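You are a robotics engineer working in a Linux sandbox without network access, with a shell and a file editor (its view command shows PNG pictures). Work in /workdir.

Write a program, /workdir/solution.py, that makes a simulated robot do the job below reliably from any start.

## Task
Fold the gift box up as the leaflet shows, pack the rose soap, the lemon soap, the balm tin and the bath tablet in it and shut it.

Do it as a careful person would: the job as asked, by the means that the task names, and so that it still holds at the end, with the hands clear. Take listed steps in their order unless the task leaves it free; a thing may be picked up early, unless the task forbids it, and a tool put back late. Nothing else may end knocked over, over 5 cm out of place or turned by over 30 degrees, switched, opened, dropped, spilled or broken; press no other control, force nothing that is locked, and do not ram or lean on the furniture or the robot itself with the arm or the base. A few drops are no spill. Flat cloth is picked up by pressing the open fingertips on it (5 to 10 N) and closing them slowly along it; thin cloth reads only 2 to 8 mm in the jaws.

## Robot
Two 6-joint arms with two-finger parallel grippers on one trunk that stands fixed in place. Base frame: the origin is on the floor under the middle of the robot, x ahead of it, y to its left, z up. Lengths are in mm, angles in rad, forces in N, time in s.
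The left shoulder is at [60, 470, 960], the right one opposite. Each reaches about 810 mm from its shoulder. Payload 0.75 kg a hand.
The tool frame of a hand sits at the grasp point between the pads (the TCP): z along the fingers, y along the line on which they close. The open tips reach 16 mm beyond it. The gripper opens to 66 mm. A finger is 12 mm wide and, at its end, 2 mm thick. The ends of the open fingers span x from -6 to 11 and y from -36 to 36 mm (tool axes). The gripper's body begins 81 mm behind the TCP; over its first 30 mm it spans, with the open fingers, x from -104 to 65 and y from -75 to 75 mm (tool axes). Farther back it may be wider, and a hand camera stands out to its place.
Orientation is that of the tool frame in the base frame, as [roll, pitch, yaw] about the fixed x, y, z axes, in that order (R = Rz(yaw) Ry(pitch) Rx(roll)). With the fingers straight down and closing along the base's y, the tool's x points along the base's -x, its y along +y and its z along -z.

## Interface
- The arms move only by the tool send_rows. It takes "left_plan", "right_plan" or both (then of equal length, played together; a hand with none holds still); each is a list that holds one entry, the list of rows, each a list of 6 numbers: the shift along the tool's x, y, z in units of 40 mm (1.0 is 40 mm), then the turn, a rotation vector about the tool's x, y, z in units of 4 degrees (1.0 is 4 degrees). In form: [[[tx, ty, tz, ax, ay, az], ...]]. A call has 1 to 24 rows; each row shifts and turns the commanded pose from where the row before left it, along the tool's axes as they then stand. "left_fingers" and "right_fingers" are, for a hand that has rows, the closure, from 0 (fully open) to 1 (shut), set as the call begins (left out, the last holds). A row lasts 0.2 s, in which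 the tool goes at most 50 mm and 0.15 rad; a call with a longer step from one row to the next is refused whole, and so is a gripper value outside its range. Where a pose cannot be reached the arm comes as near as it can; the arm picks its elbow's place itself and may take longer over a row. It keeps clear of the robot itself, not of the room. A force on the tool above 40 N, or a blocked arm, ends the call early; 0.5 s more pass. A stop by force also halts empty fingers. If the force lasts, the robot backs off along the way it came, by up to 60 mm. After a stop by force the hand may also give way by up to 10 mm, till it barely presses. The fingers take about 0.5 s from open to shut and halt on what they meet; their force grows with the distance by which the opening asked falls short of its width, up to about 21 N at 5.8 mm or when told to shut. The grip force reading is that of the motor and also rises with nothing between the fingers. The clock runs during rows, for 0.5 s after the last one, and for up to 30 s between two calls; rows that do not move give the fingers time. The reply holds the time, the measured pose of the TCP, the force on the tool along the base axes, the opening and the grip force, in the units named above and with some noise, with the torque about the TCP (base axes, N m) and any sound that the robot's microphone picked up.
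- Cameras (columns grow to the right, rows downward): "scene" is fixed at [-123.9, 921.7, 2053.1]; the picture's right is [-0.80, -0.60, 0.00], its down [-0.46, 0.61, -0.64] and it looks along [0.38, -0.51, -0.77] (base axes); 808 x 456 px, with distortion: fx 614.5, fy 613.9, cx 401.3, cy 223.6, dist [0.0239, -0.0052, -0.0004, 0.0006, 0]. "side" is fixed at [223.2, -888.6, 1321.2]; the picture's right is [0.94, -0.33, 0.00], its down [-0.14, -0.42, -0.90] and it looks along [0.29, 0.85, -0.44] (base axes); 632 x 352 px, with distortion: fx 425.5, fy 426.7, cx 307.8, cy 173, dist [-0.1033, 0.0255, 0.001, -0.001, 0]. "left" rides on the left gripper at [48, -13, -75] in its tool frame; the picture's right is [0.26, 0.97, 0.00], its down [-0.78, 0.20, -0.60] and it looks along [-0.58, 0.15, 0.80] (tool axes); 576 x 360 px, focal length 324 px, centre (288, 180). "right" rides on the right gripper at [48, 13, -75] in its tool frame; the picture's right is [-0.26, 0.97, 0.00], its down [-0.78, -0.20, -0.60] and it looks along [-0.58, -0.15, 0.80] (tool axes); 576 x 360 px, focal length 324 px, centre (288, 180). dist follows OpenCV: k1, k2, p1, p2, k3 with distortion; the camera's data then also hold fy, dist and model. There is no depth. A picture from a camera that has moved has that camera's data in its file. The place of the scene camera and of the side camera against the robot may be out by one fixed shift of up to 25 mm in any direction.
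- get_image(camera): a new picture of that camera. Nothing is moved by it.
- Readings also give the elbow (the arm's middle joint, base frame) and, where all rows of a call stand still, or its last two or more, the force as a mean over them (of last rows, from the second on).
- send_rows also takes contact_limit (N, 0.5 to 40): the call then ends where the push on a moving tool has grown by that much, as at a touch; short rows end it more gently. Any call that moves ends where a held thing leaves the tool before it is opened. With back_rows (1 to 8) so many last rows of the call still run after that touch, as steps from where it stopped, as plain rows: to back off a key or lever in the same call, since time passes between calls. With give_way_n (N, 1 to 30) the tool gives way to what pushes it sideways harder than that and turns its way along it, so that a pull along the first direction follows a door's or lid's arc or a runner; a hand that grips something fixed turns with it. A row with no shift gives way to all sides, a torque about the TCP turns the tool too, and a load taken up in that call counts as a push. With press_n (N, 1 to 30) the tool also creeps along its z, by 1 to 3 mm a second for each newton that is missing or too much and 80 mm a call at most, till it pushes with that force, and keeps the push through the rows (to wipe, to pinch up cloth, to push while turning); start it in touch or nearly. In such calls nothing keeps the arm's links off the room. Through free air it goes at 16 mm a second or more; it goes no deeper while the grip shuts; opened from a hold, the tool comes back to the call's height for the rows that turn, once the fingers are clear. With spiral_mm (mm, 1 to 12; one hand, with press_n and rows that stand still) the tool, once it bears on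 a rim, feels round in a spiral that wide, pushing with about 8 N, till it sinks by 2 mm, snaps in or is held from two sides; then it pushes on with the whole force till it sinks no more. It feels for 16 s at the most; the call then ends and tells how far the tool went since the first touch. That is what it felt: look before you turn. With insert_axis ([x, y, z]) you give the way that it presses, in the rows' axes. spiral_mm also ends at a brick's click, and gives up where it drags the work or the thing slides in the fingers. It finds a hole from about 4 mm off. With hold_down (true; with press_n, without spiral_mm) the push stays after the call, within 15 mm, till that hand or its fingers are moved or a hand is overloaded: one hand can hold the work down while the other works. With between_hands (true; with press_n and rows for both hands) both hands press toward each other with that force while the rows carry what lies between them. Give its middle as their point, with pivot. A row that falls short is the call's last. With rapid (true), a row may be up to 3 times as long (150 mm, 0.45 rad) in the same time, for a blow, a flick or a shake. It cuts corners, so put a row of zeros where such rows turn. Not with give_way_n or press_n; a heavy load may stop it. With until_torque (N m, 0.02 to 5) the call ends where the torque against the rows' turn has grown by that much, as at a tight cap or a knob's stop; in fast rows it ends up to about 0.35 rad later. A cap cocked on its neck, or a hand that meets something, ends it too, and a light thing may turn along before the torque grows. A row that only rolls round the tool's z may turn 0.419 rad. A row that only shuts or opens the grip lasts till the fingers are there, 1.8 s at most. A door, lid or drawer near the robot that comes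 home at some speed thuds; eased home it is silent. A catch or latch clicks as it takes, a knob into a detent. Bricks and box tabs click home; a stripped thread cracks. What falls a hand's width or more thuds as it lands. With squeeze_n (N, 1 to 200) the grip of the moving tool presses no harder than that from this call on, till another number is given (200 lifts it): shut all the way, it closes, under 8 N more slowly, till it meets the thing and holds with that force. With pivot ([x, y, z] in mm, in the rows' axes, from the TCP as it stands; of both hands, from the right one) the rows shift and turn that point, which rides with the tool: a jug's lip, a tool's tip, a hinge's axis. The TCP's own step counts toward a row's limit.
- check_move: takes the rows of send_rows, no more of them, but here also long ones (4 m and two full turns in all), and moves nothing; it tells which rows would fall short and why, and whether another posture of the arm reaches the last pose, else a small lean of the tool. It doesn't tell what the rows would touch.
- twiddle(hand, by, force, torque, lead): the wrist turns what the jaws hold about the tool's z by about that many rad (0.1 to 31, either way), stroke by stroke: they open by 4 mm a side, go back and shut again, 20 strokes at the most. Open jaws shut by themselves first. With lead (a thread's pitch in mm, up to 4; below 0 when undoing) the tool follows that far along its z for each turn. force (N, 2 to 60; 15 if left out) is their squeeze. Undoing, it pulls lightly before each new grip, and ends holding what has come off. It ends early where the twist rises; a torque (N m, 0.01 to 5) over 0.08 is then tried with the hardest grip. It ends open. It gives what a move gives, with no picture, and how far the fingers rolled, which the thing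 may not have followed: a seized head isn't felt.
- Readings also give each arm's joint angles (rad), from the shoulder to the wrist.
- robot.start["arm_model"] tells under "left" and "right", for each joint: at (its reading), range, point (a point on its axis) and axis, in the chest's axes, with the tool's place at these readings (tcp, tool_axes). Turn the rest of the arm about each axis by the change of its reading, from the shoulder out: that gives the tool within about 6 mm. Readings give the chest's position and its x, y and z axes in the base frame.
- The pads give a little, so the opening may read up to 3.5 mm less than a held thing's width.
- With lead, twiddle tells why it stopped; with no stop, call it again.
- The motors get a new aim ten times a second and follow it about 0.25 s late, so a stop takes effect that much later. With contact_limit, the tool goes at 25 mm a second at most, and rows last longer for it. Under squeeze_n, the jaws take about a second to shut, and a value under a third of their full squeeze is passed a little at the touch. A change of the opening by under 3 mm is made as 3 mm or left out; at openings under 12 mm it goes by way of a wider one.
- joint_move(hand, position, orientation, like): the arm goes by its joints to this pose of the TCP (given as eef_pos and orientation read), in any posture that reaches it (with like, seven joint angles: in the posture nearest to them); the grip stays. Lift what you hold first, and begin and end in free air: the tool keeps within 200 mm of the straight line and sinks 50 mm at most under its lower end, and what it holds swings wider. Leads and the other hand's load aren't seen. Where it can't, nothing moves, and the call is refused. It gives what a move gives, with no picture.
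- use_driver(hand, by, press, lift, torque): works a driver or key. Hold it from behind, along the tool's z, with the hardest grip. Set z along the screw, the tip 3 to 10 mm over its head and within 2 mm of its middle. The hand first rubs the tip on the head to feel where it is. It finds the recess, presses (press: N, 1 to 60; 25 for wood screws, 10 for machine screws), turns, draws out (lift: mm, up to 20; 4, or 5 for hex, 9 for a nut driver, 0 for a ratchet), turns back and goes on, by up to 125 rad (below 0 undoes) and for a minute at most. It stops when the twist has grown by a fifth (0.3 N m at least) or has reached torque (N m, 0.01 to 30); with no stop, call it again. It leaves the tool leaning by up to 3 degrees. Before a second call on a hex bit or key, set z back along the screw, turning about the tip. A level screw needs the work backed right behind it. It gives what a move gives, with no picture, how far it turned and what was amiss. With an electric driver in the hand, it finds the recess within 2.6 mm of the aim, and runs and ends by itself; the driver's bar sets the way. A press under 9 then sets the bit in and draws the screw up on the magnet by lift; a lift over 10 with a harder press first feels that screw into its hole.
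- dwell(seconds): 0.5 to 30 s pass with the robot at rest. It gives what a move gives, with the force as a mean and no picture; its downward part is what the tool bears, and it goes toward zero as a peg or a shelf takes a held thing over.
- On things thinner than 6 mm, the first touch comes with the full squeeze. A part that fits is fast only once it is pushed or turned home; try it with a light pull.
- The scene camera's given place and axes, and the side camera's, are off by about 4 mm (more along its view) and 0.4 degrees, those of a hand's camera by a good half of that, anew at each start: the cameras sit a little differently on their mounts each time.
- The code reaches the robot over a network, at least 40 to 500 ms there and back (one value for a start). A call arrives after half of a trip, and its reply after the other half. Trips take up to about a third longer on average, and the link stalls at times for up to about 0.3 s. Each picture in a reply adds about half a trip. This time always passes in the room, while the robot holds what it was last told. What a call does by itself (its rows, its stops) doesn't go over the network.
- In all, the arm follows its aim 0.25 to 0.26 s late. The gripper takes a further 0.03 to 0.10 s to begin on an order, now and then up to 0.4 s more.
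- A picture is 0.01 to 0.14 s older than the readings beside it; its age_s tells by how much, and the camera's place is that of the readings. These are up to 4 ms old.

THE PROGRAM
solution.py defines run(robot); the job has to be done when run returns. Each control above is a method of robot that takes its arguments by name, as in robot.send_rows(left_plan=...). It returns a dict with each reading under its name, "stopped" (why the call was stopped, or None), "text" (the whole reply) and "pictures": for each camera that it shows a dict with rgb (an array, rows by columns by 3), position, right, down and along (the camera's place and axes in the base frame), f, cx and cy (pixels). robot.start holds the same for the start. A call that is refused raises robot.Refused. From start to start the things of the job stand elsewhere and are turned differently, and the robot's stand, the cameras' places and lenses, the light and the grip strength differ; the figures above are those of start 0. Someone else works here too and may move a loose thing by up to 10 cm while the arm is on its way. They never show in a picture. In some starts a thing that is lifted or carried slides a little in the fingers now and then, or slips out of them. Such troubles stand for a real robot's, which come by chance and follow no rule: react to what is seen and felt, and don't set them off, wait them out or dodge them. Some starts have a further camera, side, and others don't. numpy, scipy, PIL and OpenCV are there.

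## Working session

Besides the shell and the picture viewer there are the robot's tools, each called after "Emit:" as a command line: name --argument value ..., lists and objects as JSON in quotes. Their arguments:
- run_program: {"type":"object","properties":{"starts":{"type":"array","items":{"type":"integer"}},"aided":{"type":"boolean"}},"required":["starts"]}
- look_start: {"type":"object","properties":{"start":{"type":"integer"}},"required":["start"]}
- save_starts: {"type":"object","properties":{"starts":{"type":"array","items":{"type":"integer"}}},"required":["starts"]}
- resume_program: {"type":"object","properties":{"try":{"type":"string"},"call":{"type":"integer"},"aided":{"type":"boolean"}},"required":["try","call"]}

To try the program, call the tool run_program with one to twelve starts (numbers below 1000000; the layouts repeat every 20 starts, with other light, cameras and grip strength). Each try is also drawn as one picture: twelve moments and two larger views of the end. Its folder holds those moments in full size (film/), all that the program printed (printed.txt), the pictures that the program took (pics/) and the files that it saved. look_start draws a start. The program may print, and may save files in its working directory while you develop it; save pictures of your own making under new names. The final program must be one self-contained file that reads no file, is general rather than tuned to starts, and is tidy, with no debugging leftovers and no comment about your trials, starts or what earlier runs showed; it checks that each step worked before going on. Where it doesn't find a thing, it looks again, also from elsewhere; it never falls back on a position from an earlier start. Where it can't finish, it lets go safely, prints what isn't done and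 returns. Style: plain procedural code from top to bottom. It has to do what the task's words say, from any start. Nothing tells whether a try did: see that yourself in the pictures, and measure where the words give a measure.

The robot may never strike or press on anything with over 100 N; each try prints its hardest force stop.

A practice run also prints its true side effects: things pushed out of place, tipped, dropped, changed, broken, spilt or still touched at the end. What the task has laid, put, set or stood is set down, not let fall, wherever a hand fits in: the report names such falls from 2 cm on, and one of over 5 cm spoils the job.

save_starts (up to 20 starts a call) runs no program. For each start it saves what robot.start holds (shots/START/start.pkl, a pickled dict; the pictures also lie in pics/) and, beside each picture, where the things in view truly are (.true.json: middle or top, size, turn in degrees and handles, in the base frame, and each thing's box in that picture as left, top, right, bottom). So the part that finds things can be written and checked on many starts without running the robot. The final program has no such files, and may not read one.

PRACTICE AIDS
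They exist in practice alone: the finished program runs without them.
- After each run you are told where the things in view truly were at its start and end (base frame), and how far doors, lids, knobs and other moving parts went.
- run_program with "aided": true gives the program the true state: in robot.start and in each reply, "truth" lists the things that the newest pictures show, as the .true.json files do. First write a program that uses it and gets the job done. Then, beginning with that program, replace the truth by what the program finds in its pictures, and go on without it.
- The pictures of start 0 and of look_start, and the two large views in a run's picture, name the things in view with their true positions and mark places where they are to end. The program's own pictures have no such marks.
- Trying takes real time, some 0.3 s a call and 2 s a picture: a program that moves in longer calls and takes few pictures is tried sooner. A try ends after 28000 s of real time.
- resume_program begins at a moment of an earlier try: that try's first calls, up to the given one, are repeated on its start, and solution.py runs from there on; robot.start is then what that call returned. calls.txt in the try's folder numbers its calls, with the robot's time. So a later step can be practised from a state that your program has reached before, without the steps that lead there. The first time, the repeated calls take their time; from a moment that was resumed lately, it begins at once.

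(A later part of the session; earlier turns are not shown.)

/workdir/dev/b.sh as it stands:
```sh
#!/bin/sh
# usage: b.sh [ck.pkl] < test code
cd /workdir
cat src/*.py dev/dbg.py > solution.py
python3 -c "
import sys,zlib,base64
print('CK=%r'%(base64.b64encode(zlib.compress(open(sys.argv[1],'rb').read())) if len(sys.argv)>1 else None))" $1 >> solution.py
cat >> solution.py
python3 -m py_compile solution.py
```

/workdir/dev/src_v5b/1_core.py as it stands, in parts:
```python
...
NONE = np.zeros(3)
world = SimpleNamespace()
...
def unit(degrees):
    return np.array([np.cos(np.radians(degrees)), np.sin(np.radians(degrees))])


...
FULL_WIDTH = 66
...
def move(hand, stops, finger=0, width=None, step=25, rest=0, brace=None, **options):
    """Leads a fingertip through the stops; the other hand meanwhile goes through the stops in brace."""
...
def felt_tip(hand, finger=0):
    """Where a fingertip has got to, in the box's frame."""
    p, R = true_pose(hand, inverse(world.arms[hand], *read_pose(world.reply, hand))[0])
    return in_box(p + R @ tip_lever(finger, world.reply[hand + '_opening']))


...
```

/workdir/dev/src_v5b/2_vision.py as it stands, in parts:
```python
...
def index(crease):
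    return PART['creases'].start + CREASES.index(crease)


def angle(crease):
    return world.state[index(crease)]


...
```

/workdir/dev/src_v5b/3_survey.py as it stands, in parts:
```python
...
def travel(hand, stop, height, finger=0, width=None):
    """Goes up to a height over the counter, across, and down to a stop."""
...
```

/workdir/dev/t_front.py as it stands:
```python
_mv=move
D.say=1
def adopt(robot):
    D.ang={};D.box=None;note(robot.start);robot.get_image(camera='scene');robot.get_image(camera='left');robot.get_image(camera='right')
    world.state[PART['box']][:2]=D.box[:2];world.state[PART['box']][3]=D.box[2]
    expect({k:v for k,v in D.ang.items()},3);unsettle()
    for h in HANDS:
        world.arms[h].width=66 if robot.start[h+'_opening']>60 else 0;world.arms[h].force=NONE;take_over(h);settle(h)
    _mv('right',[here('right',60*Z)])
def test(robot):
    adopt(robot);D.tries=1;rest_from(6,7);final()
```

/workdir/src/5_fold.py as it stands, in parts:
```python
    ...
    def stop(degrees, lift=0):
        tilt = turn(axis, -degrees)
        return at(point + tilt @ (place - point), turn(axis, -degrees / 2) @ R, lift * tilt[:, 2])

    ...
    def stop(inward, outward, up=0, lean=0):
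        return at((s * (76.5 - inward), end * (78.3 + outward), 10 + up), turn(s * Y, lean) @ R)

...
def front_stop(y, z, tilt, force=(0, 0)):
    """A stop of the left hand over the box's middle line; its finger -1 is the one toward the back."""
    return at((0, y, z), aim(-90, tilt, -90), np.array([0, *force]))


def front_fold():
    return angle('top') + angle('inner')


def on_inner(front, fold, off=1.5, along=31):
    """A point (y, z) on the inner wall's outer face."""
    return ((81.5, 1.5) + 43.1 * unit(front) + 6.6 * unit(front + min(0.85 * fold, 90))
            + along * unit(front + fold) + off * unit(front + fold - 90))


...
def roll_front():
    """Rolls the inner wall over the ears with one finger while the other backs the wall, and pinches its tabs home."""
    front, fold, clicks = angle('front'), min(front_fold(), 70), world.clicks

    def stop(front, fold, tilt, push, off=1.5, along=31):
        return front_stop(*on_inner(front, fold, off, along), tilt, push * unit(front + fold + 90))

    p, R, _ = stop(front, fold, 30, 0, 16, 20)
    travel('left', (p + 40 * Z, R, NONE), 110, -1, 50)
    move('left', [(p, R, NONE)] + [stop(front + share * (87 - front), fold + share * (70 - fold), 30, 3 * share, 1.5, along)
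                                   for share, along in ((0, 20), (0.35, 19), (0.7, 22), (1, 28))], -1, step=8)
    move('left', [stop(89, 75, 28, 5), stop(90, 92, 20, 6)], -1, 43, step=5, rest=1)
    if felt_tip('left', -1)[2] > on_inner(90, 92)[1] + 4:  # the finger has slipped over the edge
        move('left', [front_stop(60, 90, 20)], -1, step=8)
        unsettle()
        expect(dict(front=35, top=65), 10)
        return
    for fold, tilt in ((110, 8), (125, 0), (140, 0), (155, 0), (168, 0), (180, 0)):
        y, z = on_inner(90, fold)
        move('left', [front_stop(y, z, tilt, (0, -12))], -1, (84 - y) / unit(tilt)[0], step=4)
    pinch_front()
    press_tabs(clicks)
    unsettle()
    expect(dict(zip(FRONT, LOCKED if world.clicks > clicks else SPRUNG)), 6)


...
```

```bash
cd /workdir; python3 - <<'E'
s=open('src/5_fold.py').read()
s=s.replace("""    front, fold, clicks = angle('front'), min(front_fold(), 70), world.clicks
""","""    front, fold, clicks = angle('front'), min(front_fold(), 70), world.clicks
    backing = np.interp(front_fold(), (70, 90), (0, 6))  # an inner wall that is bent already no longer draws the front wall up
""")
s=s.replace("push * unit(front + fold + 90))\n\n    p, R, _ = stop(front, fold, 30, 0, 16, 20)","push * unit(front + fold + 90) - (backing * min(push / 3, 1), 0))\n\n    p, R, _ = stop(front, fold, 30, 0, 16, 20)")
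s=s.replace("front_stop(y, z, tilt, (0, -12))], -1, (84 - y)","front_stop(y, z, tilt, (-backing / 2, -12))], -1, (84 - y)")
open('src/5_fold.py','w').write(s)
E
sed -n '/^def roll_front/,/^def fold_front/p' src/5_fold.py | head -12; sh dev/b.sh runs/122_start114/ck_6.pkl < dev/t_front.py
```

```text
def roll_front():
    """Rolls the inner wall over the ears with one finger while the other backs the wall, and pinches its tabs home."""
    front, fold, clicks = angle('front'), min(front_fold(), 70), world.clicks
    backing = np.interp(front_fold(), (70, 90), (0, 6))  # an inner wall that is bent already no longer draws the front wall up

    def stop(front, fold, tilt, push, off=1.5, along=31):
        return front_stop(*on_inner(front, fold, off, along), tilt, push * unit(front + fold + 90) - (backing * min(push / 3, 1), 0))

    p, R, _ = stop(front, fold, 30, 0, 16, 20)
    travel('left', (p + 40 * Z, R, NONE), 110, -1, 50)
    move('left', [(p, R, NONE)] + [stop(front + share * (87 - front), fold + share * (70 - fold), 30, 3 * share, 1.5, along)
                                   for share, along in ((0, 20), (0.35, 19), (0.7, 22), (1, 28))], -1, step=8)
```

Emit:
resume_program --try "121_start114" --call 261 --aided true

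```text
start 114: the program ran to its end; ended at 647 s after 62 calls; force stops 0; side effects: none; picture: runs/128_start114/film.png
truly, at the start (base frame, mm): gift box middle [510.0, -100.0, 839.0], turned 180.0 degrees; rose soap middle [527.0, 222.0, 847.0], turned -68.0 degrees; gift box inside top [510.0, -102.0, 841.0], turned 180.0 degrees; lemon soap middle [448.0, 119.0, 847.0], turned -87.0 degrees; balm tin middle [534.0, 134.0, 847.0], turned 6.0 degrees; bath tablet middle [451.0, 233.0, 847.0], turned -2.0 degrees; gift box right front ear middle [412.0, 5.0, 839.0], turned to -0.0 degrees (shut 90.0, open 0.0); gift box right side middle [412.0, -100.0, 839.0], turned to 0.0 degrees (shut 90.0, open 0.0); gift box right back ear middle [412.0, -203.0, 839.0], turned to 0.0 degrees (shut 90.0, open 0.0); gift box front wall middle [510.0, 3.0, 839.0], turned to -0.0 degrees (shut 90.0, open 0.0); gift box wall top middle [510.0, 28.0, 839.0], turned to 0.0 degrees (shut 90.0, open 0.0); gift box inner wall middle [510.0, 52.0, 839.0], turned to 0.0 degrees (shut 90.0, open 0.0); gift box back wall middle [510.0, -204.0, 839.0], turned to -0.0 degrees (shut 90.0, open 0.0); gift box right lid wing middle [422.0, -304.0, 839.0], turned to 0.0 degrees (shut 90.0, open 0.0); gift box left front ear middle [608.0, 5.0, 839.0], turned to -0.0 degrees (shut 90.0, open 0.0); gift box left side middle [608.0, -100.0, 839.0], turned to 0.0 degrees (shut 90.0, open 0.0)
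truly, at the end (base frame, mm): gift box middle [393.0, -37.0, 840.0], turned 179.0 degrees; rose soap middle [514.0, 353.0, 847.0], turned -89.0 degrees; gift box inside top [393.0, -39.0, 841.0], turned 179.0 degrees; lemon soap middle [400.0, 293.0, 847.0], turned -87.0 degrees; balm tin middle [475.0, 296.0, 847.0], turned -14.0 degrees; bath tablet middle [554.0, 299.0, 847.0], turned -3.0 degrees; gift box lid flap middle [386.0, -332.0, 840.0], turned to 0.1 degrees (shut 90.0, open 0.0); gift box right lid wing middle [300.0, -239.0, 840.0], turned to 0.1 degrees (shut 90.0, open 0.0); gift box lid middle [388.0, -238.0, 840.0], turned to -0.0 degrees (shut 90.0, open 0.0); gift box left lid wing middle [477.0, -243.0, 840.0], turned to 1.3 degrees (shut 90.0, open 0.0); gift box right back ear middle [337.0, -115.0, 864.0], turned to 86.1 degrees (shut 90.0, open 0.0); gift box back wall middle [391.0, -140.0, 840.0], turned to 0.0 degrees (shut 90.0, open 0.0); gift box left back ear middle [446.0, -118.0, 864.0], turned to 85.4 degrees (shut 90.0, open 0.0); wax pot's bail middle [675.0, -430.0, 899.0], turned to -0.0 degrees (shut 0.0, open 180.0); gift box wall top middle [396.0, 70.0, 877.0], turned to 58.7 degrees (shut 90.0, open 0.0)
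truly, parts that move: gift box right front ear turns from 90 (shut) to 0 (open) degrees: -0 at the start, -0 to 121.4 on the way, 83.8 at the end; gift box right side turns from 90 (shut) to 0 (open) degrees: 0 at the start, 0 to 91 on the way, 83.2 at the end; gift box right back ear turns from 90 (shut) to 0 (open) degrees: 0 at the start, 0 to 86.1 on the way, 86.1 at the end; gift box front wall turns from 90 (shut) to 0 (open) degrees: -0 at the start, -0 to 91.8 on the way, 52 at the end; gift box wall top turns from 90 (shut) to 0 (open) degrees: 0 at the start, 0 to 94.3 on the way, 58.7 at the end; gift box inner wall turns from 90 (shut) to 0 (open) degrees: 0 at the start, 0 to 49 on the way, 31.3 at the end; gift box back wall turns from 90 (shut) to 0 (open) degrees: -0 at the start, -0 to 0.1 on the way, 0 at the end; gift box right lid wing turns from 90 (shut) to 0 (open) degrees: 0 at the start, 0 to 0.1 on the way, 0.1 at the end
```

```bash
cd /workdir; cat $(ls -d runs/* | tail -1)/out.txt | cut -c1-150
```

```text
191 r[4 -33 70] e[2 0 1] o0 box(394,-36 y-1 t0) fbe=85 nbe=86 far=83 near=83 ffe=88 inner=37 nfe=84 front=50 top=64 box(394,-36 y-1 t0) fbe=85 nbe=86 
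194 r[0 -28 10] e[-1 0 0] o0
196 LOOK left n8 hits175 0.91 m0.01 s[87, 70, 25] [393.5 -39.5 840.7  -1.5] inner=46/37 top=56/64
-- roll_front
198 l[0 53 61] e[-12 -18 12] o49 inner=32 top=62 front=89 nfe=104 ffe=106
199 l[0 44 46] e[-10 -11 16] o44 inner=25 top=64 front=92 nfe=106 ffe=108
200 l[0 60 90] e[3 -1 2] o43 inner=29 front=52 ffe=88 nfe=84
202 LOOK left n8 hits180 0.86 m0.01 s[91, 90, 70] [393.9 -38.5 840.7  -1.7] inner=5/29 top=82/64
-- roll_front
204 l[0 53 61] e[-10 -13 9] o49 inner=34 top=60 front=84 nfe=93
205 l[0 44 46] e[-5 -8 13] o43 box(393,-38 y-1 t0) top=56 front=91 nfe=99 ffe=100
206 l[0 60 90] e[2 0 1] o43 front=52 ffe=88 nfe=84
208 LOOK left n8 hits180 0.83 m0.01 s[89, 86, 76] [393.3 -39.7 840.7  -1.8] nbe=90/86 inner=47/34 top=44/56
-- raise_front
211 l[0 87 58] e[-5 -8 2] o0
212 l[0 70 55] e[-11 -12 -5] o0 inner=42 top=71 front=61 nfe=93 ffe=94 near=86 far=86
213 l[0 79 48] e[-14 -9 -3] o0 inner=49 front=59 nfe=88 ffe=88 near=90 far=90
214 l[0 96 43] e[-14 -7 -2] o0 inner=41 top=84 front=33 nfe=86 ffe=86
215 l[0 102 39] e[-14 -6 -5] o0 top=90 front=19
216 l[0 108 34] e[-17 -9 -6] o0 inner=46 top=94 front=13 nfe=88 ffe=88 near=85 far=84
217 l[0 135 82] e[1 0 -2] o0 inner=36 top=64 near=83 far=83 front=29 nfe=84
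219 LOOK left n8 hits222 0.93 m0.01 s[132, 129, 127] [393.1 -39.8 840.8  -2. ] nbe=90/86 inner=49/36 top=53/64
-- roll_front
221 l[0 53 61] e[-12 -16 12] o49 inner=23 top=82 front=77 nfe=121 ffe=123 near=89 far=89
222 l[0 44 46] e[-12 -16 17] o43 inner=19 top=77 front=92 nfe=111 ffe=130 far=92
223 l[0 60 90] e[2 0 2] o43 inner=30 top=64 front=46 near=83 far=83 ffe=88 nfe=84
225 LOOK left n8 hits183 0.94 m0.01 s[94, 90, 81] [392.6 -39.4 840.7  -2. ] nbe=90/86 inner=48/30 top=49/64
-- roll_front
227 l[0 53 61] e[-10 -15 12] o50 inner=32 front=85 nfe=102 ffe=100
228 l[0 44 46] e[-9 -10 16] o43 inner=26 front=92 nfe=107 ffe=106
229 l[0 60 90] e[1 -1 2] o43 inner=29 front=50 ffe=88 nfe=84
231 LOOK left n8 hits186 0.91 m0.01 s[95, 94, 80] [392.6 -39.2 840.7  -1.9] nbe=90/86 inner=47/29 top=47/64
-- roll_front
233 l[0 53 61] e[-11 -15 9] o49 top=58 inner=34 front=87 nfe=94 ffe=93
234 l[0 44 46] e[-4 -8 14] o44 top=56 front=91 nfe=99 ffe=100
235 l[0 60 90] e[2 -1 0] o43 front=51 ffe=88 nfe=84
237 LOOK left n8 hits188 0.96 m0.01 s[100, 91, 85] [392.6 -39.6 840.7  -1.9] nbe=90/86 inner=46/34 top=45/56
-- roll_front
239 l[0 53 61] e[-11 -16 11] o50 top=59 front=89 nfe=102 ffe=95
240 l[0 44 46] e[-10 -8 15] o44 inner=31 front=92 ffe=101
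241 l[0 60 90] e[1 0 -1] o43 front=52 ffe=88 nfe=84
FAILED the front wall would not lock
243 l[1 93 160] e[1 0 1] o43
246 r[1 -50 81] e[3 -2 1] o0
## 6@247:OOROOOO<241:the front wall would not lock>
== checkpoint 7 call 247
## END t646 back 0 lid 0 flap 0 {'fbe': 85, 'nbe': 86, 'far': 83, 'near': 83, 'inner': 31, 'nfe': 84, 'front': 52, 'top': 59}
```

```bash
cd /workdir; sed -i 's/(70, 90), (0, 6))/(70, 90), (0, 2.5))/; s/(-backing \/ 2, -12)/(-backing, -12)/' src/5_fold.py; sh dev/b.sh runs/122_start114/ck_6.pkl < dev/t_front.py
```

```text
(no output)
```

Emit:
resume_program --try "121_start114" --call 261 --aided true

```text
start 114: the program ran to its end; ended at 586 s after 41 calls; force stops 0; side effects: none; picture: runs/129_start114/film.png
truly, at the start (base frame, mm): gift box middle [510.0, -100.0, 839.0], turned 180.0 degrees; rose soap middle [527.0, 222.0, 847.0], turned -68.0 degrees; gift box inside top [510.0, -102.0, 841.0], turned 180.0 degrees; lemon soap middle [448.0, 119.0, 847.0], turned -87.0 degrees; balm tin middle [534.0, 134.0, 847.0], turned 6.0 degrees; bath tablet middle [451.0, 233.0, 847.0], turned -2.0 degrees; gift box right front ear middle [412.0, 5.0, 839.0], turned to -0.0 degrees (shut 90.0, open 0.0); gift box right side middle [412.0, -100.0, 839.0], turned to 0.0 degrees (shut 90.0, open 0.0); gift box right back ear middle [412.0, -203.0, 839.0], turned to 0.0 degrees (shut 90.0, open 0.0); gift box front wall middle [510.0, 3.0, 839.0], turned to -0.0 degrees (shut 90.0, open 0.0); gift box wall top middle [510.0, 28.0, 839.0], turned to 0.0 degrees (shut 90.0, open 0.0); gift box inner wall middle [510.0, 52.0, 839.0], turned to 0.0 degrees (shut 90.0, open 0.0); gift box back wall middle [510.0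, -204.0, 839.0], turned to -0.0 degrees (shut 90.0, open 0.0); gift box right lid wing middle [422.0, -304.0, 839.0], turned to 0.0 degrees (shut 90.0, open 0.0); gift box left front ear middle [608.0, 5.0, 839.0], turned to -0.0 degrees (shut 90.0, open 0.0); gift box left side middle [608.0, -100.0, 839.0], turned to 0.0 degrees (shut 90.0, open 0.0)
truly, at the end (base frame, mm): gift box middle [393.0, -36.0, 840.0], turned 178.0 degrees; rose soap middle [514.0, 353.0, 847.0], turned -89.0 degrees; gift box inside top [393.0, -38.0, 841.0], turned 178.0 degrees; lemon soap middle [400.0, 293.0, 847.0], turned -87.0 degrees; balm tin middle [475.0, 296.0, 847.0], turned -14.0 degrees; bath tablet middle [554.0, 299.0, 847.0], turned -3.0 degrees; gift box right back ear middle [338.0, -114.0, 861.0], turned to 86.1 degrees (shut 90.0, open 0.0); gift box left back ear middle [443.0, -118.0, 861.0], turned to 85.4 degrees (shut 90.0, open 0.0); gift box right side middle [316.0, -33.0, 861.0], turned to 88.6 degrees (shut 90.0, open 0.0); gift box left side middle [470.0, -39.0, 861.0], turned to 88.6 degrees (shut 90.0, open 0.0); gift box back wall middle [389.0, -139.0, 840.0], turned to 0.1 degrees (shut 90.0, open 0.0); gift box wall top middle [396.0, 42.0, 883.0], turned to 82.4 degrees (shut 90.0, open 0.0); gift box inner wall middle [396.0, 39.0, 862.0], turned to 96.6 degrees (shut 90.0, open 0.0); gift box front wall middle [396.0, 46.0, 861.0], turned to 89.3 degrees (shut 90.0, open 0.0); gift box right front ear middle [346.0, 44.0, 862.0], turned to 89.6 degrees (shut 90.0, open 0.0); gift box left front ear middle [446.0, 40.0, 862.0], turned to 89.6 degrees (shut 90.0, open 0.0)
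truly, parts that move: gift box right front ear turns from 90 (shut) to 0 (open) degrees: -0 at the start, -0 to 104.3 on the way, 89.6 at the end; gift box right side turns from 90 (shut) to 0 (open) degrees: 0 at the start, 0 to 89.3 on the way, 88.6 at the end; gift box right back ear turns from 90 (shut) to 0 (open) degrees: 0 at the start, 0 to 86.1 on the way, 86.1 at the end; gift box front wall turns from 90 (shut) to 0 (open) degrees: -0 at the start, -0 to 91.6 on the way, 89.3 at the end; gift box wall top turns from 90 (shut) to 0 (open) degrees: 0 at the start, 0 to 91.7 on the way, 82.4 at the end; gift box inner wall turns from 90 (shut) to 0 (open) degrees: 0 at the start, 0 to 98.3 on the way, 96.6 at the end; gift box back wall turns from 90 (shut) to 0 (open) degrees: -0 at the start, -0 to 0.2 on the way, 0.1 at the end; gift box right lid wing turns from 90 (shut) to 0 (open) degrees: 0 at the start, 0 to 0 on the way, 0 at the end
```

```bash
cd /workdir; cat $(ls -d runs/* | tail -1)/out.txt | cut -c1-150
```

```text
191 r[4 -33 70] e[2 0 1] o0 box(394,-36 y-1 t0) fbe=85 nbe=86 far=83 near=83 ffe=88 inner=37 nfe=84 front=50 top=64 box(394,-36 y-1 t0) fbe=85 nbe=86 
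194 r[0 -28 10] e[-1 0 0] o0
196 LOOK left n8 hits174 0.86 m0.01 s[85, 67, 25] [393.6 -40.6 840.8  -1.4] inner=46/37 top=56/64
-- roll_front
198 l[0 53 61] e[-7 -10 11] o49 inner=34 front=81 nfe=96 ffe=92
199 l[0 44 46] e[-6 -7 16] o44 inner=32 top=59 front=92 nfe=104 ffe=101
200 l[0 60 90] e[3 0 2] o43 front=52 ffe=88 nfe=84
202 LOOK left n8 hits183 0.84 m0.01 s[93, 92, 80] [393.6 -38.8 840.7  -1.7] inner=5/32 top=80/59
-- roll_front
204 l[0 53 61] e[-6 -3 -3] o50 inner=35 top=64 front=66
205 l[0 44 46] e[-4 0 -8] o43 top=67 inner=46 front=83 nfe=92 near=86 far=86
206 l[0 45 35] e[-9 1 -18] o40 inner=54 front=87 top=86 nfe=89 near=89 far=89
207 l[0 49 28] e[-11 -3 -18] o36 top=88
211 l[0 54 22] e[-12 -3 -18] o30 inner=60 top=91 !!stopped in row 3 (left hand): the held thing left the tool; the commanded pose is now the measured 
215 l[0 60 17] e[-11 -3 -14] o24 inner=70 !!stopped in row 3 (left hand): the held thing left the tool; the commanded pose is now the measured one
216 l[0 67 15] e[-11 -5 -11] o19 inner=85 top=81
220 l[0 73 14] e[-10 -2 -11] o11 front=89 inner=98 !!heard: click, click stopped in row 2 (left hand): the held thing left the tool; the commanded pos
221 l[0 78 13] e[-10 -1 -10] o8
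222 grip l 30->30.2
225 LOOK left n8 hits178 0.74 m0.01 s[83, -45, -58] [394.2 -40.1 840.6  -2.2] nbe=91/86 nfe=84/90
226 r[-3 -25 80] e[0 1 1] o0
## 6@226:OO
== checkpoint 7 call 226
## END t585 back 0 lid 0 flap 0 {'fbe': 85, 'nbe': 86}
```

```bash
cd /workdir; sed -i 's/ - (backing \* min(push \/ 3, 1), 0))/ - backing * min(push \/ 3, 1))/; s/(70, 90), (0, 2.5))/(70, 90), (0, 2.2))/' src/5_fold.py; grep -n backing src/5_fold.py; sh dev/b.sh runs/122_start114/ck_6.pkl < dev/t_front.py
```

```text
330:    backing = np.interp(front_fold(), (70, 90), (0, 2.2))  # an inner wall that is bent already no longer draws the front wall up
333:        return front_stop(*on_inner(front, fold, off, along), tilt, push * unit(front + fold + 90) - backing * min(push / 3, 1))
347:        move('left', [front_stop(y, z, tilt, (-backing, -12))], -1, (84 - y) / unit(tilt)[0], step=4)
```

Emit:
resume_program --try "121_start114" --call 261 --aided true

```text
start 114: the program ran to its end; ended at 595 s after 48 calls; force stops 0; side effects: none; picture: runs/130_start114/film.png
truly, at the start (base frame, mm): gift box middle [510.0, -100.0, 839.0], turned 180.0 degrees; rose soap middle [527.0, 222.0, 847.0], turned -68.0 degrees; gift box inside top [510.0, -102.0, 841.0], turned 180.0 degrees; lemon soap middle [448.0, 119.0, 847.0], turned -87.0 degrees; balm tin middle [534.0, 134.0, 847.0], turned 6.0 degrees; bath tablet middle [451.0, 233.0, 847.0], turned -2.0 degrees; gift box right front ear middle [412.0, 5.0, 839.0], turned to -0.0 degrees (shut 90.0, open 0.0); gift box right side middle [412.0, -100.0, 839.0], turned to 0.0 degrees (shut 90.0, open 0.0); gift box right back ear middle [412.0, -203.0, 839.0], turned to 0.0 degrees (shut 90.0, open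 0.0); gift box front wall middle [510.0, 3.0, 839.0], turned to -0.0 degrees (shut 90.0, open 0.0); gift box wall top middle [510.0, 28.0, 839.0], turned to 0.0 degrees (shut 90.0, open 0.0); gift box inner wall middle [510.0, 52.0, 839.0], turned to 0.0 degrees (shut 90.0, open 0.0); gift box back wall middle [510.0, -204.0, 839.0], turned to -0.0 degrees (shut 90.0, open 0.0); gift box right lid wing middle [422.0, -304.0, 839.0], turned to 0.0 degrees (shut 90.0, open 0.0); gift box left front ear middle [608.0, 5.0, 839.0], turned to -0.0 degrees (shut 90.0, open 0.0); gift box left side middle [608.0, -100.0, 839.0], turned to 0.0 degrees (shut 90.0, open 0.0)
truly, at the end (base frame, mm): gift box middle [388.0, -35.0, 839.0], turned 179.0 degrees; rose soap middle [514.0, 353.0, 847.0], turned -89.0 degrees; gift box inside top [388.0, -37.0, 841.0], turned 179.0 degrees; lemon soap middle [400.0, 293.0, 847.0], turned -87.0 degrees; balm tin middle [475.0, 296.0, 847.0], turned -14.0 degrees; bath tablet middle [554.0, 299.0, 847.0], turned -3.0 degrees; gift box lid flap middle [384.0, -330.0, 840.0], turned to 0.2 degrees (shut 90.0, open 0.0); gift box right lid wing middle [297.0, -238.0, 840.0], turned to 0.1 degrees (shut 90.0, open 0.0); gift box lid middle [385.0, -237.0, 840.0], turned to -0.0 degrees (shut 90.0, open 0.0); gift box left lid wing middle [474.0, -241.0, 840.0], turned to 1.3 degrees (shut 90.0, open 0.0); gift box right back ear middle [332.0, -115.0, 864.0], turned to 86.1 degrees (shut 90.0, open 0.0); gift box back wall middle [387.0, -139.0, 840.0], turned to 0.0 degrees (shut 90.0, open 0.0); gift box left back ear middle [442.0, -116.0, 864.0], turned to 85.4 degrees (shut 90.0, open 0.0); gift box wall top middle [389.0, 74.0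, 876.0], turned to 32.1 degrees (shut 90.0, open 0.0); wax pot's bail middle [675.0, -430.0, 899.0], turned to -0.0 degrees (shut 0.0, open 180.0); gift box inner wall middle [389.0, 56.0, 890.0], turned to 66.7 degrees (shut 90.0, open 0.0)
truly, parts that move: gift box right front ear turns from 90 (shut) to 0 (open) degrees: -0 at the start, -0 to 90.2 on the way, 83.8 at the end; gift box right side turns from 90 (shut) to 0 (open) degrees: 0 at the start, 0 to 90.1 on the way, 82.4 at the end; gift box right back ear turns from 90 (shut) to 0 (open) degrees: 0 at the start, 0 to 86.1 on the way, 86.1 at the end; gift box front wall turns from 90 (shut) to 0 (open) degrees: -0 at the start, -0 to 87.2 on the way, 50.4 at the end; gift box wall top turns from 90 (shut) to 0 (open) degrees: 0 at the start, 0 to 67.6 on the way, 32.1 at the end; gift box inner wall turns from 90 (shut) to 0 (open) degrees: 0 at the start, 0 to 118.8 on the way, 66.7 at the end; gift box back wall turns from 90 (shut) to 0 (open) degrees: -0 at the start, -0 to 0.6 on the way, 0 at the end; gift box right lid wing turns from 90 (shut) to 0 (open) degrees: 0 at the start, 0 to 0.1 on the way, 0.1 at the end
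```

```bash
cd /workdir; cat $(ls -d runs/* | tail -1)/out.txt | cut -c1-150; grep -n "get_image" runs/121_start114/calls.txt | awk -F: '$1>215' | tr '\n' ';'
```

```text
191 r[4 -33 70] e[2 0 0] o0 box(394,-36 y-1 t0) fbe=85 nbe=86 far=83 near=83 ffe=88 inner=37 nfe=84 front=50 top=64 box(394,-36 y-1 t0) fbe=85 nbe=86 
194 r[0 -28 10] e[-1 0 0] o0
196 LOOK left n8 hits175 0.88 m0.01 s[87, 66, 25] [393.6 -39.8 840.7  -1.5] inner=46/37 top=56/64
-- roll_front
198 l[0 53 61] e[-8 -3 -9] o50 front=64
199 l[0 44 46] e[-7 1 -13] o44 inner=52 top=68 front=72 nfe=90 ffe=90 near=90 far=90
200 l[0 45 35] e[-6 1 -14] o40 inner=68 front=76 top=57
201 l[0 49 28] e[-6 0 -17] o36 inner=79 front=81 top=54
202 l[0 54 22] e[-7 -2 -16] o31 inner=94 front=84 top=46
203 l[0 60 17] e[-7 -5 -14] o26 front=87 inner=115 top=32
204 l[0 67 15] e[-7 -12 -12] o26 inner=117
205 l[0 73 14] e[-8 -18 -11] o26 box(392,-37 y-1 t0) top=30
206 l[0 78 13] e[-9 -9 -10] o26 inner=119
207 l[0 47 24] e[-4 -1 -1] o41 inner=58 top=40 front=80 nfe=88 ffe=88 near=83 far=83
211 l[0 48 14] e[-4 2 -11] o38 front=78 inner=69 top=44 !!stopped in row 3 (left hand): the held thing left the tool; the commanded pose is now the me
212 l[0 54 14] e[-4 -1 -11] o34 inner=92 top=21
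213 l[0 60 14] e[-4 -6 -11] o33 inner=101 top=12
214 l[0 67 14] e[-4 -13 -11] o33 box(390,-36 y-1 t0)
215 l[0 73 14] e[-5 -18 -11] o33
216 l[0 78 13] e[-5 -6 -9] o33 inner=104 top=10
217 l[0 45 24] e[3 3 0] o42 inner=67 top=33
221 l[0 46 14] e[0 7 -11] o38 front=76 top=35 !!stopped in row 3 (left hand): the held thing left the tool; the commanded pose is now the measured one
222 l[0 54 14] e[0 3 -11] o33 inner=89 top=15
223 l[0 60 14] e[0 -2 -11] o33 inner=93 top=11
224 l[0 67 14] e[-1 -9 -11] o33 front=73
225 l[0 73 14] e[-2 -13 -11] o33 box(388,-35 y-1 t0) front=72 nfe=86
226 l[0 78 13] e[-2 -2 -9] o33
FAILED the inner wall has jammed
228 grip l 57->56.6 front=55 inner=67 top=31 nfe=84
229 l[-1 76 84] e[2 1 1] o57 front=50
232 r[-6 -49 80] e[1 -1 1] o0
## 6@233:O<226:the inner wall has jammed>
== checkpoint 7 call 233
## END t594 back 0 lid 0 flap 0 {'fbe': 85, 'nbe': 86, 'far': 83, 'near': 83, 'inner': 67, 'nfe': 84, 'front': 50, 'top': 31}
226:226 470.5 s get_image;261:261 523.8 s get_image;285:285 572.1 s get_image;288:288 578.2 s get_image;293:293 590.6 s get_image;317:317 640.0 s get_image;320:320 646.1 s get_image;325:325 658.5 s get_image;
```

```bash
cd /workdir; python3 - <<'E'
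s=open('src/5_fold.py').read()
a=s.index('def roll_front');b=s.index("    if felt_tip('left', -1)[2] > on_inner(90, 92)")
new='''def draw_front_up():
    """Stands the front wall up with the finger that bears on the inner wall."""
    front, fold = angle('front'), front_fold()

    def stop(front, fold, tilt, push, off=1.5, along=31):
        return front_stop(*on_inner(front, fold, off, along), tilt, push * unit(front + fold + 90))

    p, R, _ = stop(front, fold, 30, 0, 16, 20)
    travel('left', (p + 40 * Z, R, NONE), 110, -1, 50)
    move('left', [(p, R, NONE)] + [stop(front + share * (87 - front), fold + share * max(70 - fold, 0), 30, 3 * share, 1.5, along)
                                   for share, along in ((0, 20), (0.35, 19), (0.7, 22), (1, 28))], -1, step=8)
    move('left', [stop(89, max(fold, 75), 28, 5), stop(90, 92, 20, 6)], -1, 43, step=5, rest=1)


def push_front_up():
    """Stands the front wall up from behind, since an inner wall that is bent already would be pressed into the ears."""
    travel('left', front_stop(135, 60, 35), 110, 1, FULL_WIDTH)
    move('left', [front_stop(135, 20, 35), front_stop(112, 24, 35, (-1, -1)), front_stop(84, 27, 35, (-4, -3))], 1, step=8)
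    move('left', [front_stop(84, 27, 35, (-4, -3))], 1, 43, rest=1)
    move('left', [front_stop(84, 30, 20, (-3, -7))], 1, step=5, rest=1)


def roll_front():
    """Rolls the inner wall over the ears with one finger while the other backs the wall, and pinches its tabs home."""
    clicks = world.clicks
    (draw_front_up if front_fold() < 82 else push_front_up)()
'''
s=s[:a]+new+s[b:]
s=s.replace("(-backing, -12)","(0, -12)")
open('src/5_fold.py','w').write(s)
E
sh dev/b.sh runs/122_start114/ck_6.pkl < dev/t_front.py
```

```text
(no output)
```

Emit:
resume_program --try "121_start114" --call 261 --aided true

```text
start 114: the program ran to its end; ended at 586 s after 39 calls; force stops 0; side effects: none; picture: runs/131_start114/film.png
truly, at the start (base frame, mm): gift box middle [510.0, -100.0, 839.0], turned 180.0 degrees; rose soap middle [527.0, 222.0, 847.0], turned -68.0 degrees; gift box inside top [510.0, -102.0, 841.0], turned 180.0 degrees; lemon soap middle [448.0, 119.0, 847.0], turned -87.0 degrees; balm tin middle [534.0, 134.0, 847.0], turned 6.0 degrees; bath tablet middle [451.0, 233.0, 847.0], turned -2.0 degrees; gift box right front ear middle [412.0, 5.0, 839.0], turned to -0.0 degrees (shut 90.0, open 0.0); gift box right side middle [412.0, -100.0, 839.0], turned to 0.0 degrees (shut 90.0, open 0.0); gift box right back ear middle [412.0, -203.0, 839.0], turned to 0.0 degrees (shut 90.0, open 0.0); gift box front wall middle [510.0, 3.0, 839.0], turned to -0.0 degrees (shut 90.0, open 0.0); gift box wall top middle [510.0, 28.0, 839.0], turned to 0.0 degrees (shut 90.0, open 0.0); gift box inner wall middle [510.0, 52.0, 839.0], turned to 0.0 degrees (shut 90.0, open 0.0); gift box back wall middle [510.0, -204.0,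 839.0], turned to -0.0 degrees (shut 90.0, open 0.0); gift box right lid wing middle [422.0, -304.0, 839.0], turned to 0.0 degrees (shut 90.0, open 0.0); gift box left front ear middle [608.0, 5.0, 839.0], turned to -0.0 degrees (shut 90.0, open 0.0); gift box left side middle [608.0, -100.0, 839.0], turned to 0.0 degrees (shut 90.0, open 0.0)
truly, at the end (base frame, mm): gift box middle [391.0, -38.0, 839.0], turned 179.0 degrees; rose soap middle [514.0, 353.0, 847.0], turned -89.0 degrees; gift box inside top [391.0, -39.0, 841.0], turned 179.0 degrees; lemon soap middle [400.0, 293.0, 847.0], turned -87.0 degrees; balm tin middle [475.0, 296.0, 847.0], turned -14.0 degrees; bath tablet middle [554.0, 299.0, 847.0], turned -3.0 degrees; gift box right back ear middle [337.0, -117.0, 861.0], turned to 86.1 degrees (shut 90.0, open 0.0); gift box left back ear middle [443.0, -119.0, 861.0], turned to 85.4 degrees (shut 90.0, open 0.0); gift box right side middle [314.0, -36.0, 861.0], turned to 88.6 degrees (shut 90.0, open 0.0); gift box left side middle [468.0, -39.0, 861.0], turned to 88.6 degrees (shut 90.0, open 0.0); gift box back wall middle [389.0, -141.0, 840.0], turned to 0.2 degrees (shut 90.0, open 0.0); gift box wall top middle [393.0, 41.0, 883.0], turned to 83.2 degrees (shut 90.0, open 0.0); gift box inner wall middle [393.0, 37.0, 862.0], turned to 95.8 degrees (shut 90.0, open 0.0); gift box front wall middle [393.0, 44.0, 861.0], turned to 89.3 degrees (shut 90.0, open 0.0); gift box right front ear middle [343.0, 42.0, 862.0], turned to 89.5 degrees (shut 90.0, open 0.0); gift box left front ear middle [443.0, 40.0, 862.0], turned to 89.5 degrees (shut 90.0, open 0.0)
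truly, parts that move: gift box right front ear turns from 90 (shut) to 0 (open) degrees: -0 at the start, -0 to 95.7 on the way, 89.5 at the end; gift box right side turns from 90 (shut) to 0 (open) degrees: 0 at the start, 0 to 89.3 on the way, 88.6 at the end; gift box right back ear turns from 90 (shut) to 0 (open) degrees: 0 at the start, 0 to 86.1 on the way, 86.1 at the end; gift box front wall turns from 90 (shut) to 0 (open) degrees: -0 at the start, -0 to 90.3 on the way, 89.3 at the end; gift box wall top turns from 90 (shut) to 0 (open) degrees: 0 at the start, 0 to 93 on the way, 83.2 at the end; gift box inner wall turns from 90 (shut) to 0 (open) degrees: 0 at the start, 0 to 108.9 on the way, 95.8 at the end; gift box back wall turns from 90 (shut) to 0 (open) degrees: -0 at the start, -0 to 0.7 on the way, 0.2 at the end; gift box right lid wing turns from 90 (shut) to 0 (open) degrees: 0 at the start, 0 to 0 on the way, 0 at the end
```

```bash
cd /workdir; cat $(ls -d runs/* | tail -1)/out.txt | cut -c1-150
```

```text
191 r[4 -33 70] e[2 0 1] o0 box(394,-36 y-1 t0) fbe=85 nbe=86 far=83 near=83 ffe=88 inner=37 nfe=84 front=50 top=64 box(394,-36 y-1 t0) fbe=85 nbe=86 
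194 r[0 -28 10] e[-1 0 0] o0
196 LOOK left n8 hits177 0.89 m0.01 s[88, 70, 26] [393.5 -40.6 840.8  -1.4] inner=46/37 top=56/64
-- roll_front
198 l[0 84 27] e[-4 -2 -1] o66 top=58 front=88 nfe=94 ffe=94
200 l[0 84 30] e[-4 -2 -6] o43 inner=48 front=90 nfe=96 ffe=96 far=85
201 l[0 45 35] e[-6 5 -20] o40 inner=55 front=88 top=90 nfe=89 ffe=89 near=89 far=89
202 l[0 49 28] e[-6 3 -20] o36 top=92
203 l[0 54 22] e[-8 0 -19] o31 inner=60
204 l[0 60 17] e[-8 -2 -15] o24 inner=66
205 l[0 67 15] e[-8 -4 -12] o19 inner=86 top=80
206 l[0 73 14] e[-8 -2 -11] o11 front=90 inner=108 top=70
207 l[0 78 13] e[-8 -1 -8] o8 top=71
208 grip l 18->18.5 box(392,-37 y-1 t0) top=70
209 l[0 78 28] e[1 0 2] o18
210 grip l 0->9.1
211 l[0 78 12] e[-4 -2 -9] o10
212 grip l 0->8.4 top=72
213 l[0 78 12] e[-4 -2 -10] o8
214 grip l 18->18.2 inner=100 top=79
215 l[0 78 28] e[1 1 1] o18
216 grip l 0->9.4 !!heard: click, click
217 l[0 78 12] e[-5 -1 -9] o9 inner=97 top=83
218 grip l 0->8.6
219 l[0 78 12] e[-5 -1 -10] o8
220 grip l 30->30.2
223 LOOK left n8 hits174 0.70 m0.01 s[76, -55, -66] [392.4 -41.6 840.6  -1.2] nbe=90/86 nfe=84/90
224 r[-1 -24 80] e[0 0 1] o0
## 6@224:O
== checkpoint 7 call 224
## END t585 back 0 lid 0 flap 0 {'fbe': 85, 'nbe': 86}
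```

Emit:
resume_program --try "121_start114" --call 288 --aided true

```text
start 114: the program ran to its end; ended at 860 s after 140 calls; force stops 1, the hardest at 47 N; side effects: none; picture: runs/132_start114/film.png
truly, at the start (base frame, mm): gift box middle [510.0, -100.0, 839.0], turned 180.0 degrees; rose soap middle [527.0, 222.0, 847.0], turned -68.0 degrees; gift box inside top [510.0, -102.0, 841.0], turned 180.0 degrees; lemon soap middle [448.0, 119.0, 847.0], turned -87.0 degrees; balm tin middle [534.0, 134.0, 847.0], turned 6.0 degrees; bath tablet middle [451.0, 233.0, 847.0], turned -2.0 degrees; gift box right front ear middle [412.0, 5.0, 839.0], turned to -0.0 degrees (shut 90.0, open 0.0); gift box right side middle [412.0, -100.0, 839.0], turned to 0.0 degrees (shut 90.0, open 0.0); gift box right back ear middle [412.0, -203.0, 839.0], turned to 0.0 degrees (shut 90.0, open 0.0); gift box front wall middle [510.0, 3.0, 839.0], turned to -0.0 degrees (shut 90.0, open 0.0); gift box wall top middle [510.0, 28.0, 839.0], turned to 0.0 degrees (shut 90.0, open 0.0); gift box inner wall middle [510.0, 52.0, 839.0], turned to 0.0 degrees (shut 90.0, open 0.0); gift box back wall middle [510.0, -204.0, 839.0], turned to -0.0 degrees (shut 90.0, open 0.0); gift box right lid wing middle [422.0, -304.0, 839.0], turned to 0.0 degrees (shut 90.0, open 0.0); gift box left front ear middle [608.0, 5.0, 839.0], turned to -0.0 degrees (shut 90.0, open 0.0); gift box left side middle [608.0, -100.0, 839.0], turned to 0.0 degrees (shut 90.0, open 0.0)
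truly, at the end (base frame, mm): gift box middle [395.0, -38.0, 839.0], turned 177.0 degrees; rose soap middle [514.0, 353.0, 847.0], turned -89.0 degrees; gift box inside top [395.0, -39.0, 841.0], turned 177.0 degrees; lemon soap middle [400.0, 293.0, 847.0], turned -87.0 degrees; balm tin middle [475.0, 296.0, 847.0], turned -14.0 degrees; bath tablet middle [554.0, 299.0, 847.0], turned -3.0 degrees; gift box left front ear middle [458.0, 36.0, 870.0], turned to 93.1 degrees (shut 90.0, open 0.0); gift box inner wall middle [399.0, 63.0, 852.0], turned to 81.0 degrees (shut 90.0, open 0.0); gift box right front ear middle [338.0, 43.0, 870.0], turned to 89.6 degrees (shut 90.0, open 0.0); gift box wall top middle [400.0, 85.0, 852.0], turned to 93.7 degrees (shut 90.0, open 0.0); gift box front wall middle [399.0, 65.0, 844.0], turned to 11.6 degrees (shut 90.0, open 0.0); gift box left side middle [480.0, -42.0, 859.0], turned to 66.8 degrees (shut 90.0, open 0.0); gift box right side middle [309.0, -34.0, 859.0], turned to 65.5 degrees (shut 90.0, open 0.0); gift box left back ear middle [454.0, -121.0, 869.0], turned to 85.3 degrees (shut 90.0, open 0.0); gift box right back ear middle [328.0, -115.0, 869.0], turned to 86.0 degrees (shut 90.0, open 0.0); gift box back wall middle [390.0, -141.0, 840.0], turned to 0.0 degrees (shut 90.0, open 0.0)
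truly, parts that move: gift box right front ear turns from 90 (shut) to 0 (open) degrees: -0 at the start, -0 to 98.5 on the way, 89.6 at the end; gift box right side turns from 90 (shut) to 0 (open) degrees: 0 at the start, 0 to 91.2 on the way, 65.5 at the end; gift box right back ear turns from 90 (shut) to 0 (open) degrees: 0 at the start, 0 to 86.1 on the way, 86 at the end; gift box front wall turns from 90 (shut) to 0 (open) degrees: -0 at the start, -0.1 to 90.7 on the way, 11.6 at the end; gift box wall top turns from 90 (shut) to 0 (open) degrees: 0 at the start, 0 to 110.5 on the way, 93.7 at the end; gift box inner wall turns from 90 (shut) to 0 (open) degrees: 0 at the start, 0 to 93.7 on the way, 81 at the end; gift box back wall turns from 90 (shut) to 0 (open) degrees: -0 at the start, -1.5 to 0.1 on the way, 0 at the end; gift box right lid wing turns from 90 (shut) to 0 (open) degrees: 0 at the start, 0 to 0.1 on the way, 0.1 at the end
```

```bash
cd /workdir; cat $(ls -d runs/* | tail -1)/out.txt | cut -c1-150 | head -90
```

```text
191 r[-113 -669 289] e[0 0 -1] o66 box(395,-35 y-1 t0) box(395,-35 y-1 t0)
-- tilt_tray front 35
192 l[-133 463 229] e[2 -2 1] o66 inner=54
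193 r[-46 -91 82] e[-2 1 2] o66 nbe=86 near=83 fbe=85 far=83 nfe=84
194 LOOK right n1 hits203 0.90 m0.02 s[163] [394.3 -37.1 840.9  -1.5] inner=1/54
195 r[-79 -52 65] e[-2 0 1] o44 front=52
196 r[-79 -35 23] e[-1 0 -1] o44 top=54
197 grip r 0->1.9 box(390,-35 y-1 t0) near=89 nfe=86
199 l[0 93 30] e[4 1 13] o15 box(392,-37 y-3 t0) top=87 inner=34 front=40 ffe=86 far=90
200 l[0 93 10] e[-4 -3 3] o14 box(393,-41 y-5 t0) inner=74 top=110 front=0 nfe=94 ffe=88 far=83
201 r[-79 -27 50] e[0 2 5] o2 box(394,-38 y-5 t16) inner=84 top=101 front=16 near=87 nfe=93 far=81
202 l[-5 91 84] e[-1 -1 1] o14 box(395,-37 y-3 t16) nfe=94 front=18
203 r[-79 -35 23] e[3 1 5] o2 box(395,-37 y-2 t4) near=91 top=96 nfe=98 ffe=91 far=73
204 grip r 44->43.7 box(395,-38 y-2 t0) near=85 inner=82 ffe=92 far=69
208 r[0 -28 10] e[1 -2 0] o0 top=94
210 LOOK left n8 hits131 0.58 m0.05 s[5, 1, -5] [398.3 -35.3 841.2  -2.5] near=79/83 far=80/68 nfe=86/98 ffe=80/93 inner=50/82 front=37/19 top=60/94
-- roll_front
211 l[0 135 60] e[2 1 1] o66 near=83 ffe=94
212 l[0 84 27] e[-11 -11 -1] o66
213 l[0 84 27] e[-8 -10 -2] o43 far=67
214 l[0 84 30] e[-10 -6 -10] o43
215 l[0 45 35] e[-7 4 -20] o38 front=-0 nfe=89 ffe=87
216 l[0 49 28] e[-7 3 -18] o35
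217 l[0 54 22] e[-6 2 -16] o30 inner=86 nfe=84 top=99
218 l[0 60 17] e[-6 1 -11] o23
219 l[0 67 15] e[-5 0 -8] o17
220 l[0 73 14] e[-5 -1 -7] o10 inner=84 top=101
221 l[0 78 13] e[-2 0 -4] o0 inner=82 front=10 near=80
222 grip l 18->18.0 top=96 nfe=86 near=73
223 l[0 78 28] e[1 0 1] o18 front=14 nfe=88 near=70
224 grip l 0->0.0
225 l[0 78 12] e[-4 7 -5] o0 inner=86 front=-0 top=99 nfe=84
226 grip l 0->0.0
227 l[0 78 12] e[-2 4 -5] o0 inner=83 top=101
228 grip l 18->18.0
229 l[0 78 28] e[1 0 1] o18 inner=80 front=12 top=96 nfe=89 near=67
230 grip l 0->0.2 ffe=88
231 l[0 78 12] e[-4 7 -5] o0 inner=85 front=-0 top=100 nfe=84
232 grip l 0->0.2
233 l[0 78 12] e[-1 4 -4] o0 inner=82 front=5
234 grip l 18->18.0 front=-0 top=98
235 l[0 78 28] e[1 1 1] o18 inner=80 front=12 top=96 ffe=91 nfe=90
236 grip l 0->0.0
237 l[0 78 12] e[-4 8 -5] o0 inner=85 front=-0 top=100 nfe=84 ffe=88
238 grip l 0->0.0
239 l[0 78 12] e[-2 4 -4] o0 inner=82 front=3
240 grip l 30->29.8 inner=86 front=-0 top=96
241 l[0 78 80] e[-1 0 2] o30 inner=82 ffe=94 nfe=90 top=92 near=65 front=11
243 LOOK left n8 hits130 0.46 m0.10 s[-29, -45, -54] [398.7 -42.7 841.1  -2.8] far=82/67 near=78/65 ffe=80/94 inner=1/82 front=38/11 top=30/92
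-- raise_front
244 l[0 200 45] e[0 0 0] o0 box(393,-40 y-3 t0)
246 l[0 88 78] e[-6 -7 3] o0 nfe=92
247 l[0 70 55] e[-21 -11 -16] o0
248 l[0 79 48] e[-15 9 -33] o0
249 l[0 135 82] e[-1 0 0] o0
251 LOOK left n8 hits184 0.52 m0.05 s[19, 5, -1] [398.3 -42.3 841.4  -3.3] far=82/67 near=77/65 ffe=80/94 inner=51/81 front=18/12 top=51/92
-- raise_front
252 l[0 200 45] e[0 1 2] o0 nfe=94
254 l[0 87 58] e[-7 -7 2] o0 inner=54 top=58 front=13 nfe=84 ffe=88
255 l[0 70 55] e[-19 -11 -15] o0
256 l[0 79 48] e[-19 2 -23] o0 inner=62 front=-0 top=41
257 l[0 135 82] e[0 2 -2] o0 inner=44 top=45 front=13
259 LOOK left FAILED n16 hits190 0.57 m0.32 s[24, 9, 5] [398.3 -42.3 841.4  -3.3] far=82/67 near=77/65 ffe=80/88 nfe=94/84 front=40/13 inner=51/44 top
261 LOOK scene n8 hits231 0.52 m0.00 s[181, 171, 167] [392.  -41.6 841.3  -2.9] near=72/65 ffe=80/88 nfe=96/84 front=28/13 inner=8/44 top=69/45
263 LOOK left n8 hits306 0.90 m0.02 s[230, 168, 144] [392.6 -42.5 840.6  -3.3] front=17/13 inner=8/44 top=73/45
-- raise_front
266 l[0 87 59] e[-5 -8 2] o0
267 l[0 70 55] e[-18 -10 -16] o0
268 l[0 79 48] e[-14 11 -34] o0 front=0 inner=38 top=36 nfe=78 near=70
269 l[0 135 82] e[1 2 -1] o0 inner=42 top=45 front=13
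271 LOOK left n16 hits213 0.96 m0.01 s[116, 70, 68] [393.4 -39.7 840.7  -3.6] nfe=82/78 inner=13/42 top=69/45
-- raise_front
274 l[0 87 58] e[-4 -7 1] o0
275 l[0 70 55] e[-17 -10 -14] o0 box(394,-38 y-3 t0)
276 l[0 79 48] e[-13 10 -35] o0 front=-0 inner=38 top=35
277 l[0 135 82] e[2 2 -1] o0 inner=42 top=45 front=13
279 LOOK left n16 hits195 0.95 m0.06 s[93, 79, 77] [392.4 -39.4 840.8  -3.3] front=21/13 inner=5/42 top=68/45
-- raise_front
282 l[0 87 61] e[-4 -8 0] o0
283 l[0 70 55] e[-17 -10 -16] o0
284 l[0 79 48] e[-12 10 -35] o0 front=0 inner=38 top=35
285 l[0 135 82] e[3 2 -2] o0 inner=42 top=45 front=13
287 LOOK left n16 hits212 0.84 m0.29 s[81, 81, 76] [392.5 -39.4 840.8  -3.2] nbe=90/86 front=40/13 inner=4/42 top=39/45
289 LOOK scene n8 hits230 0.52 m0.01 s[182, 181, 172] [396.  -41.3 840.8  -3.7] nbe=90/86 far=71/67 front=2/13 inner=-2/42 top=-8/45
291 LOOK left n8 hits275 0.78 m0.12 s[169, 136, 117] [395.6 -41.5 840.4  -3.3] front=44/13 inner=3/42 top=36/45
-- roll_front
293 l[0 53 61] e[0 2 -5] o50 inner=62 top=80 front=21 ffe=94 nfe=94
294 l[0 44 46] e[1 5 -11] o43 inner=74 front=16 top=91 ffe=97 nfe=97
295 l[0 45 35] e[0 7 -21] o39 inner=83 front=5 top=98 ffe=88 nfe=84
296 l[0 49 28] e[0 7 -20] o35
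```

```bash
cd /workdir; sed 's/    expect({k:v for k,v in D.ang.items()},3);unsettle()/    expect(dict(zip(FRONT,SPRUNG))|D.ang,6);unsettle()/' dev/t_front.py > dev/t_front2.py; sh dev/b.sh runs/122_start114/ck_6.pkl < dev/t_front2.py
```

```text
(no output)
```

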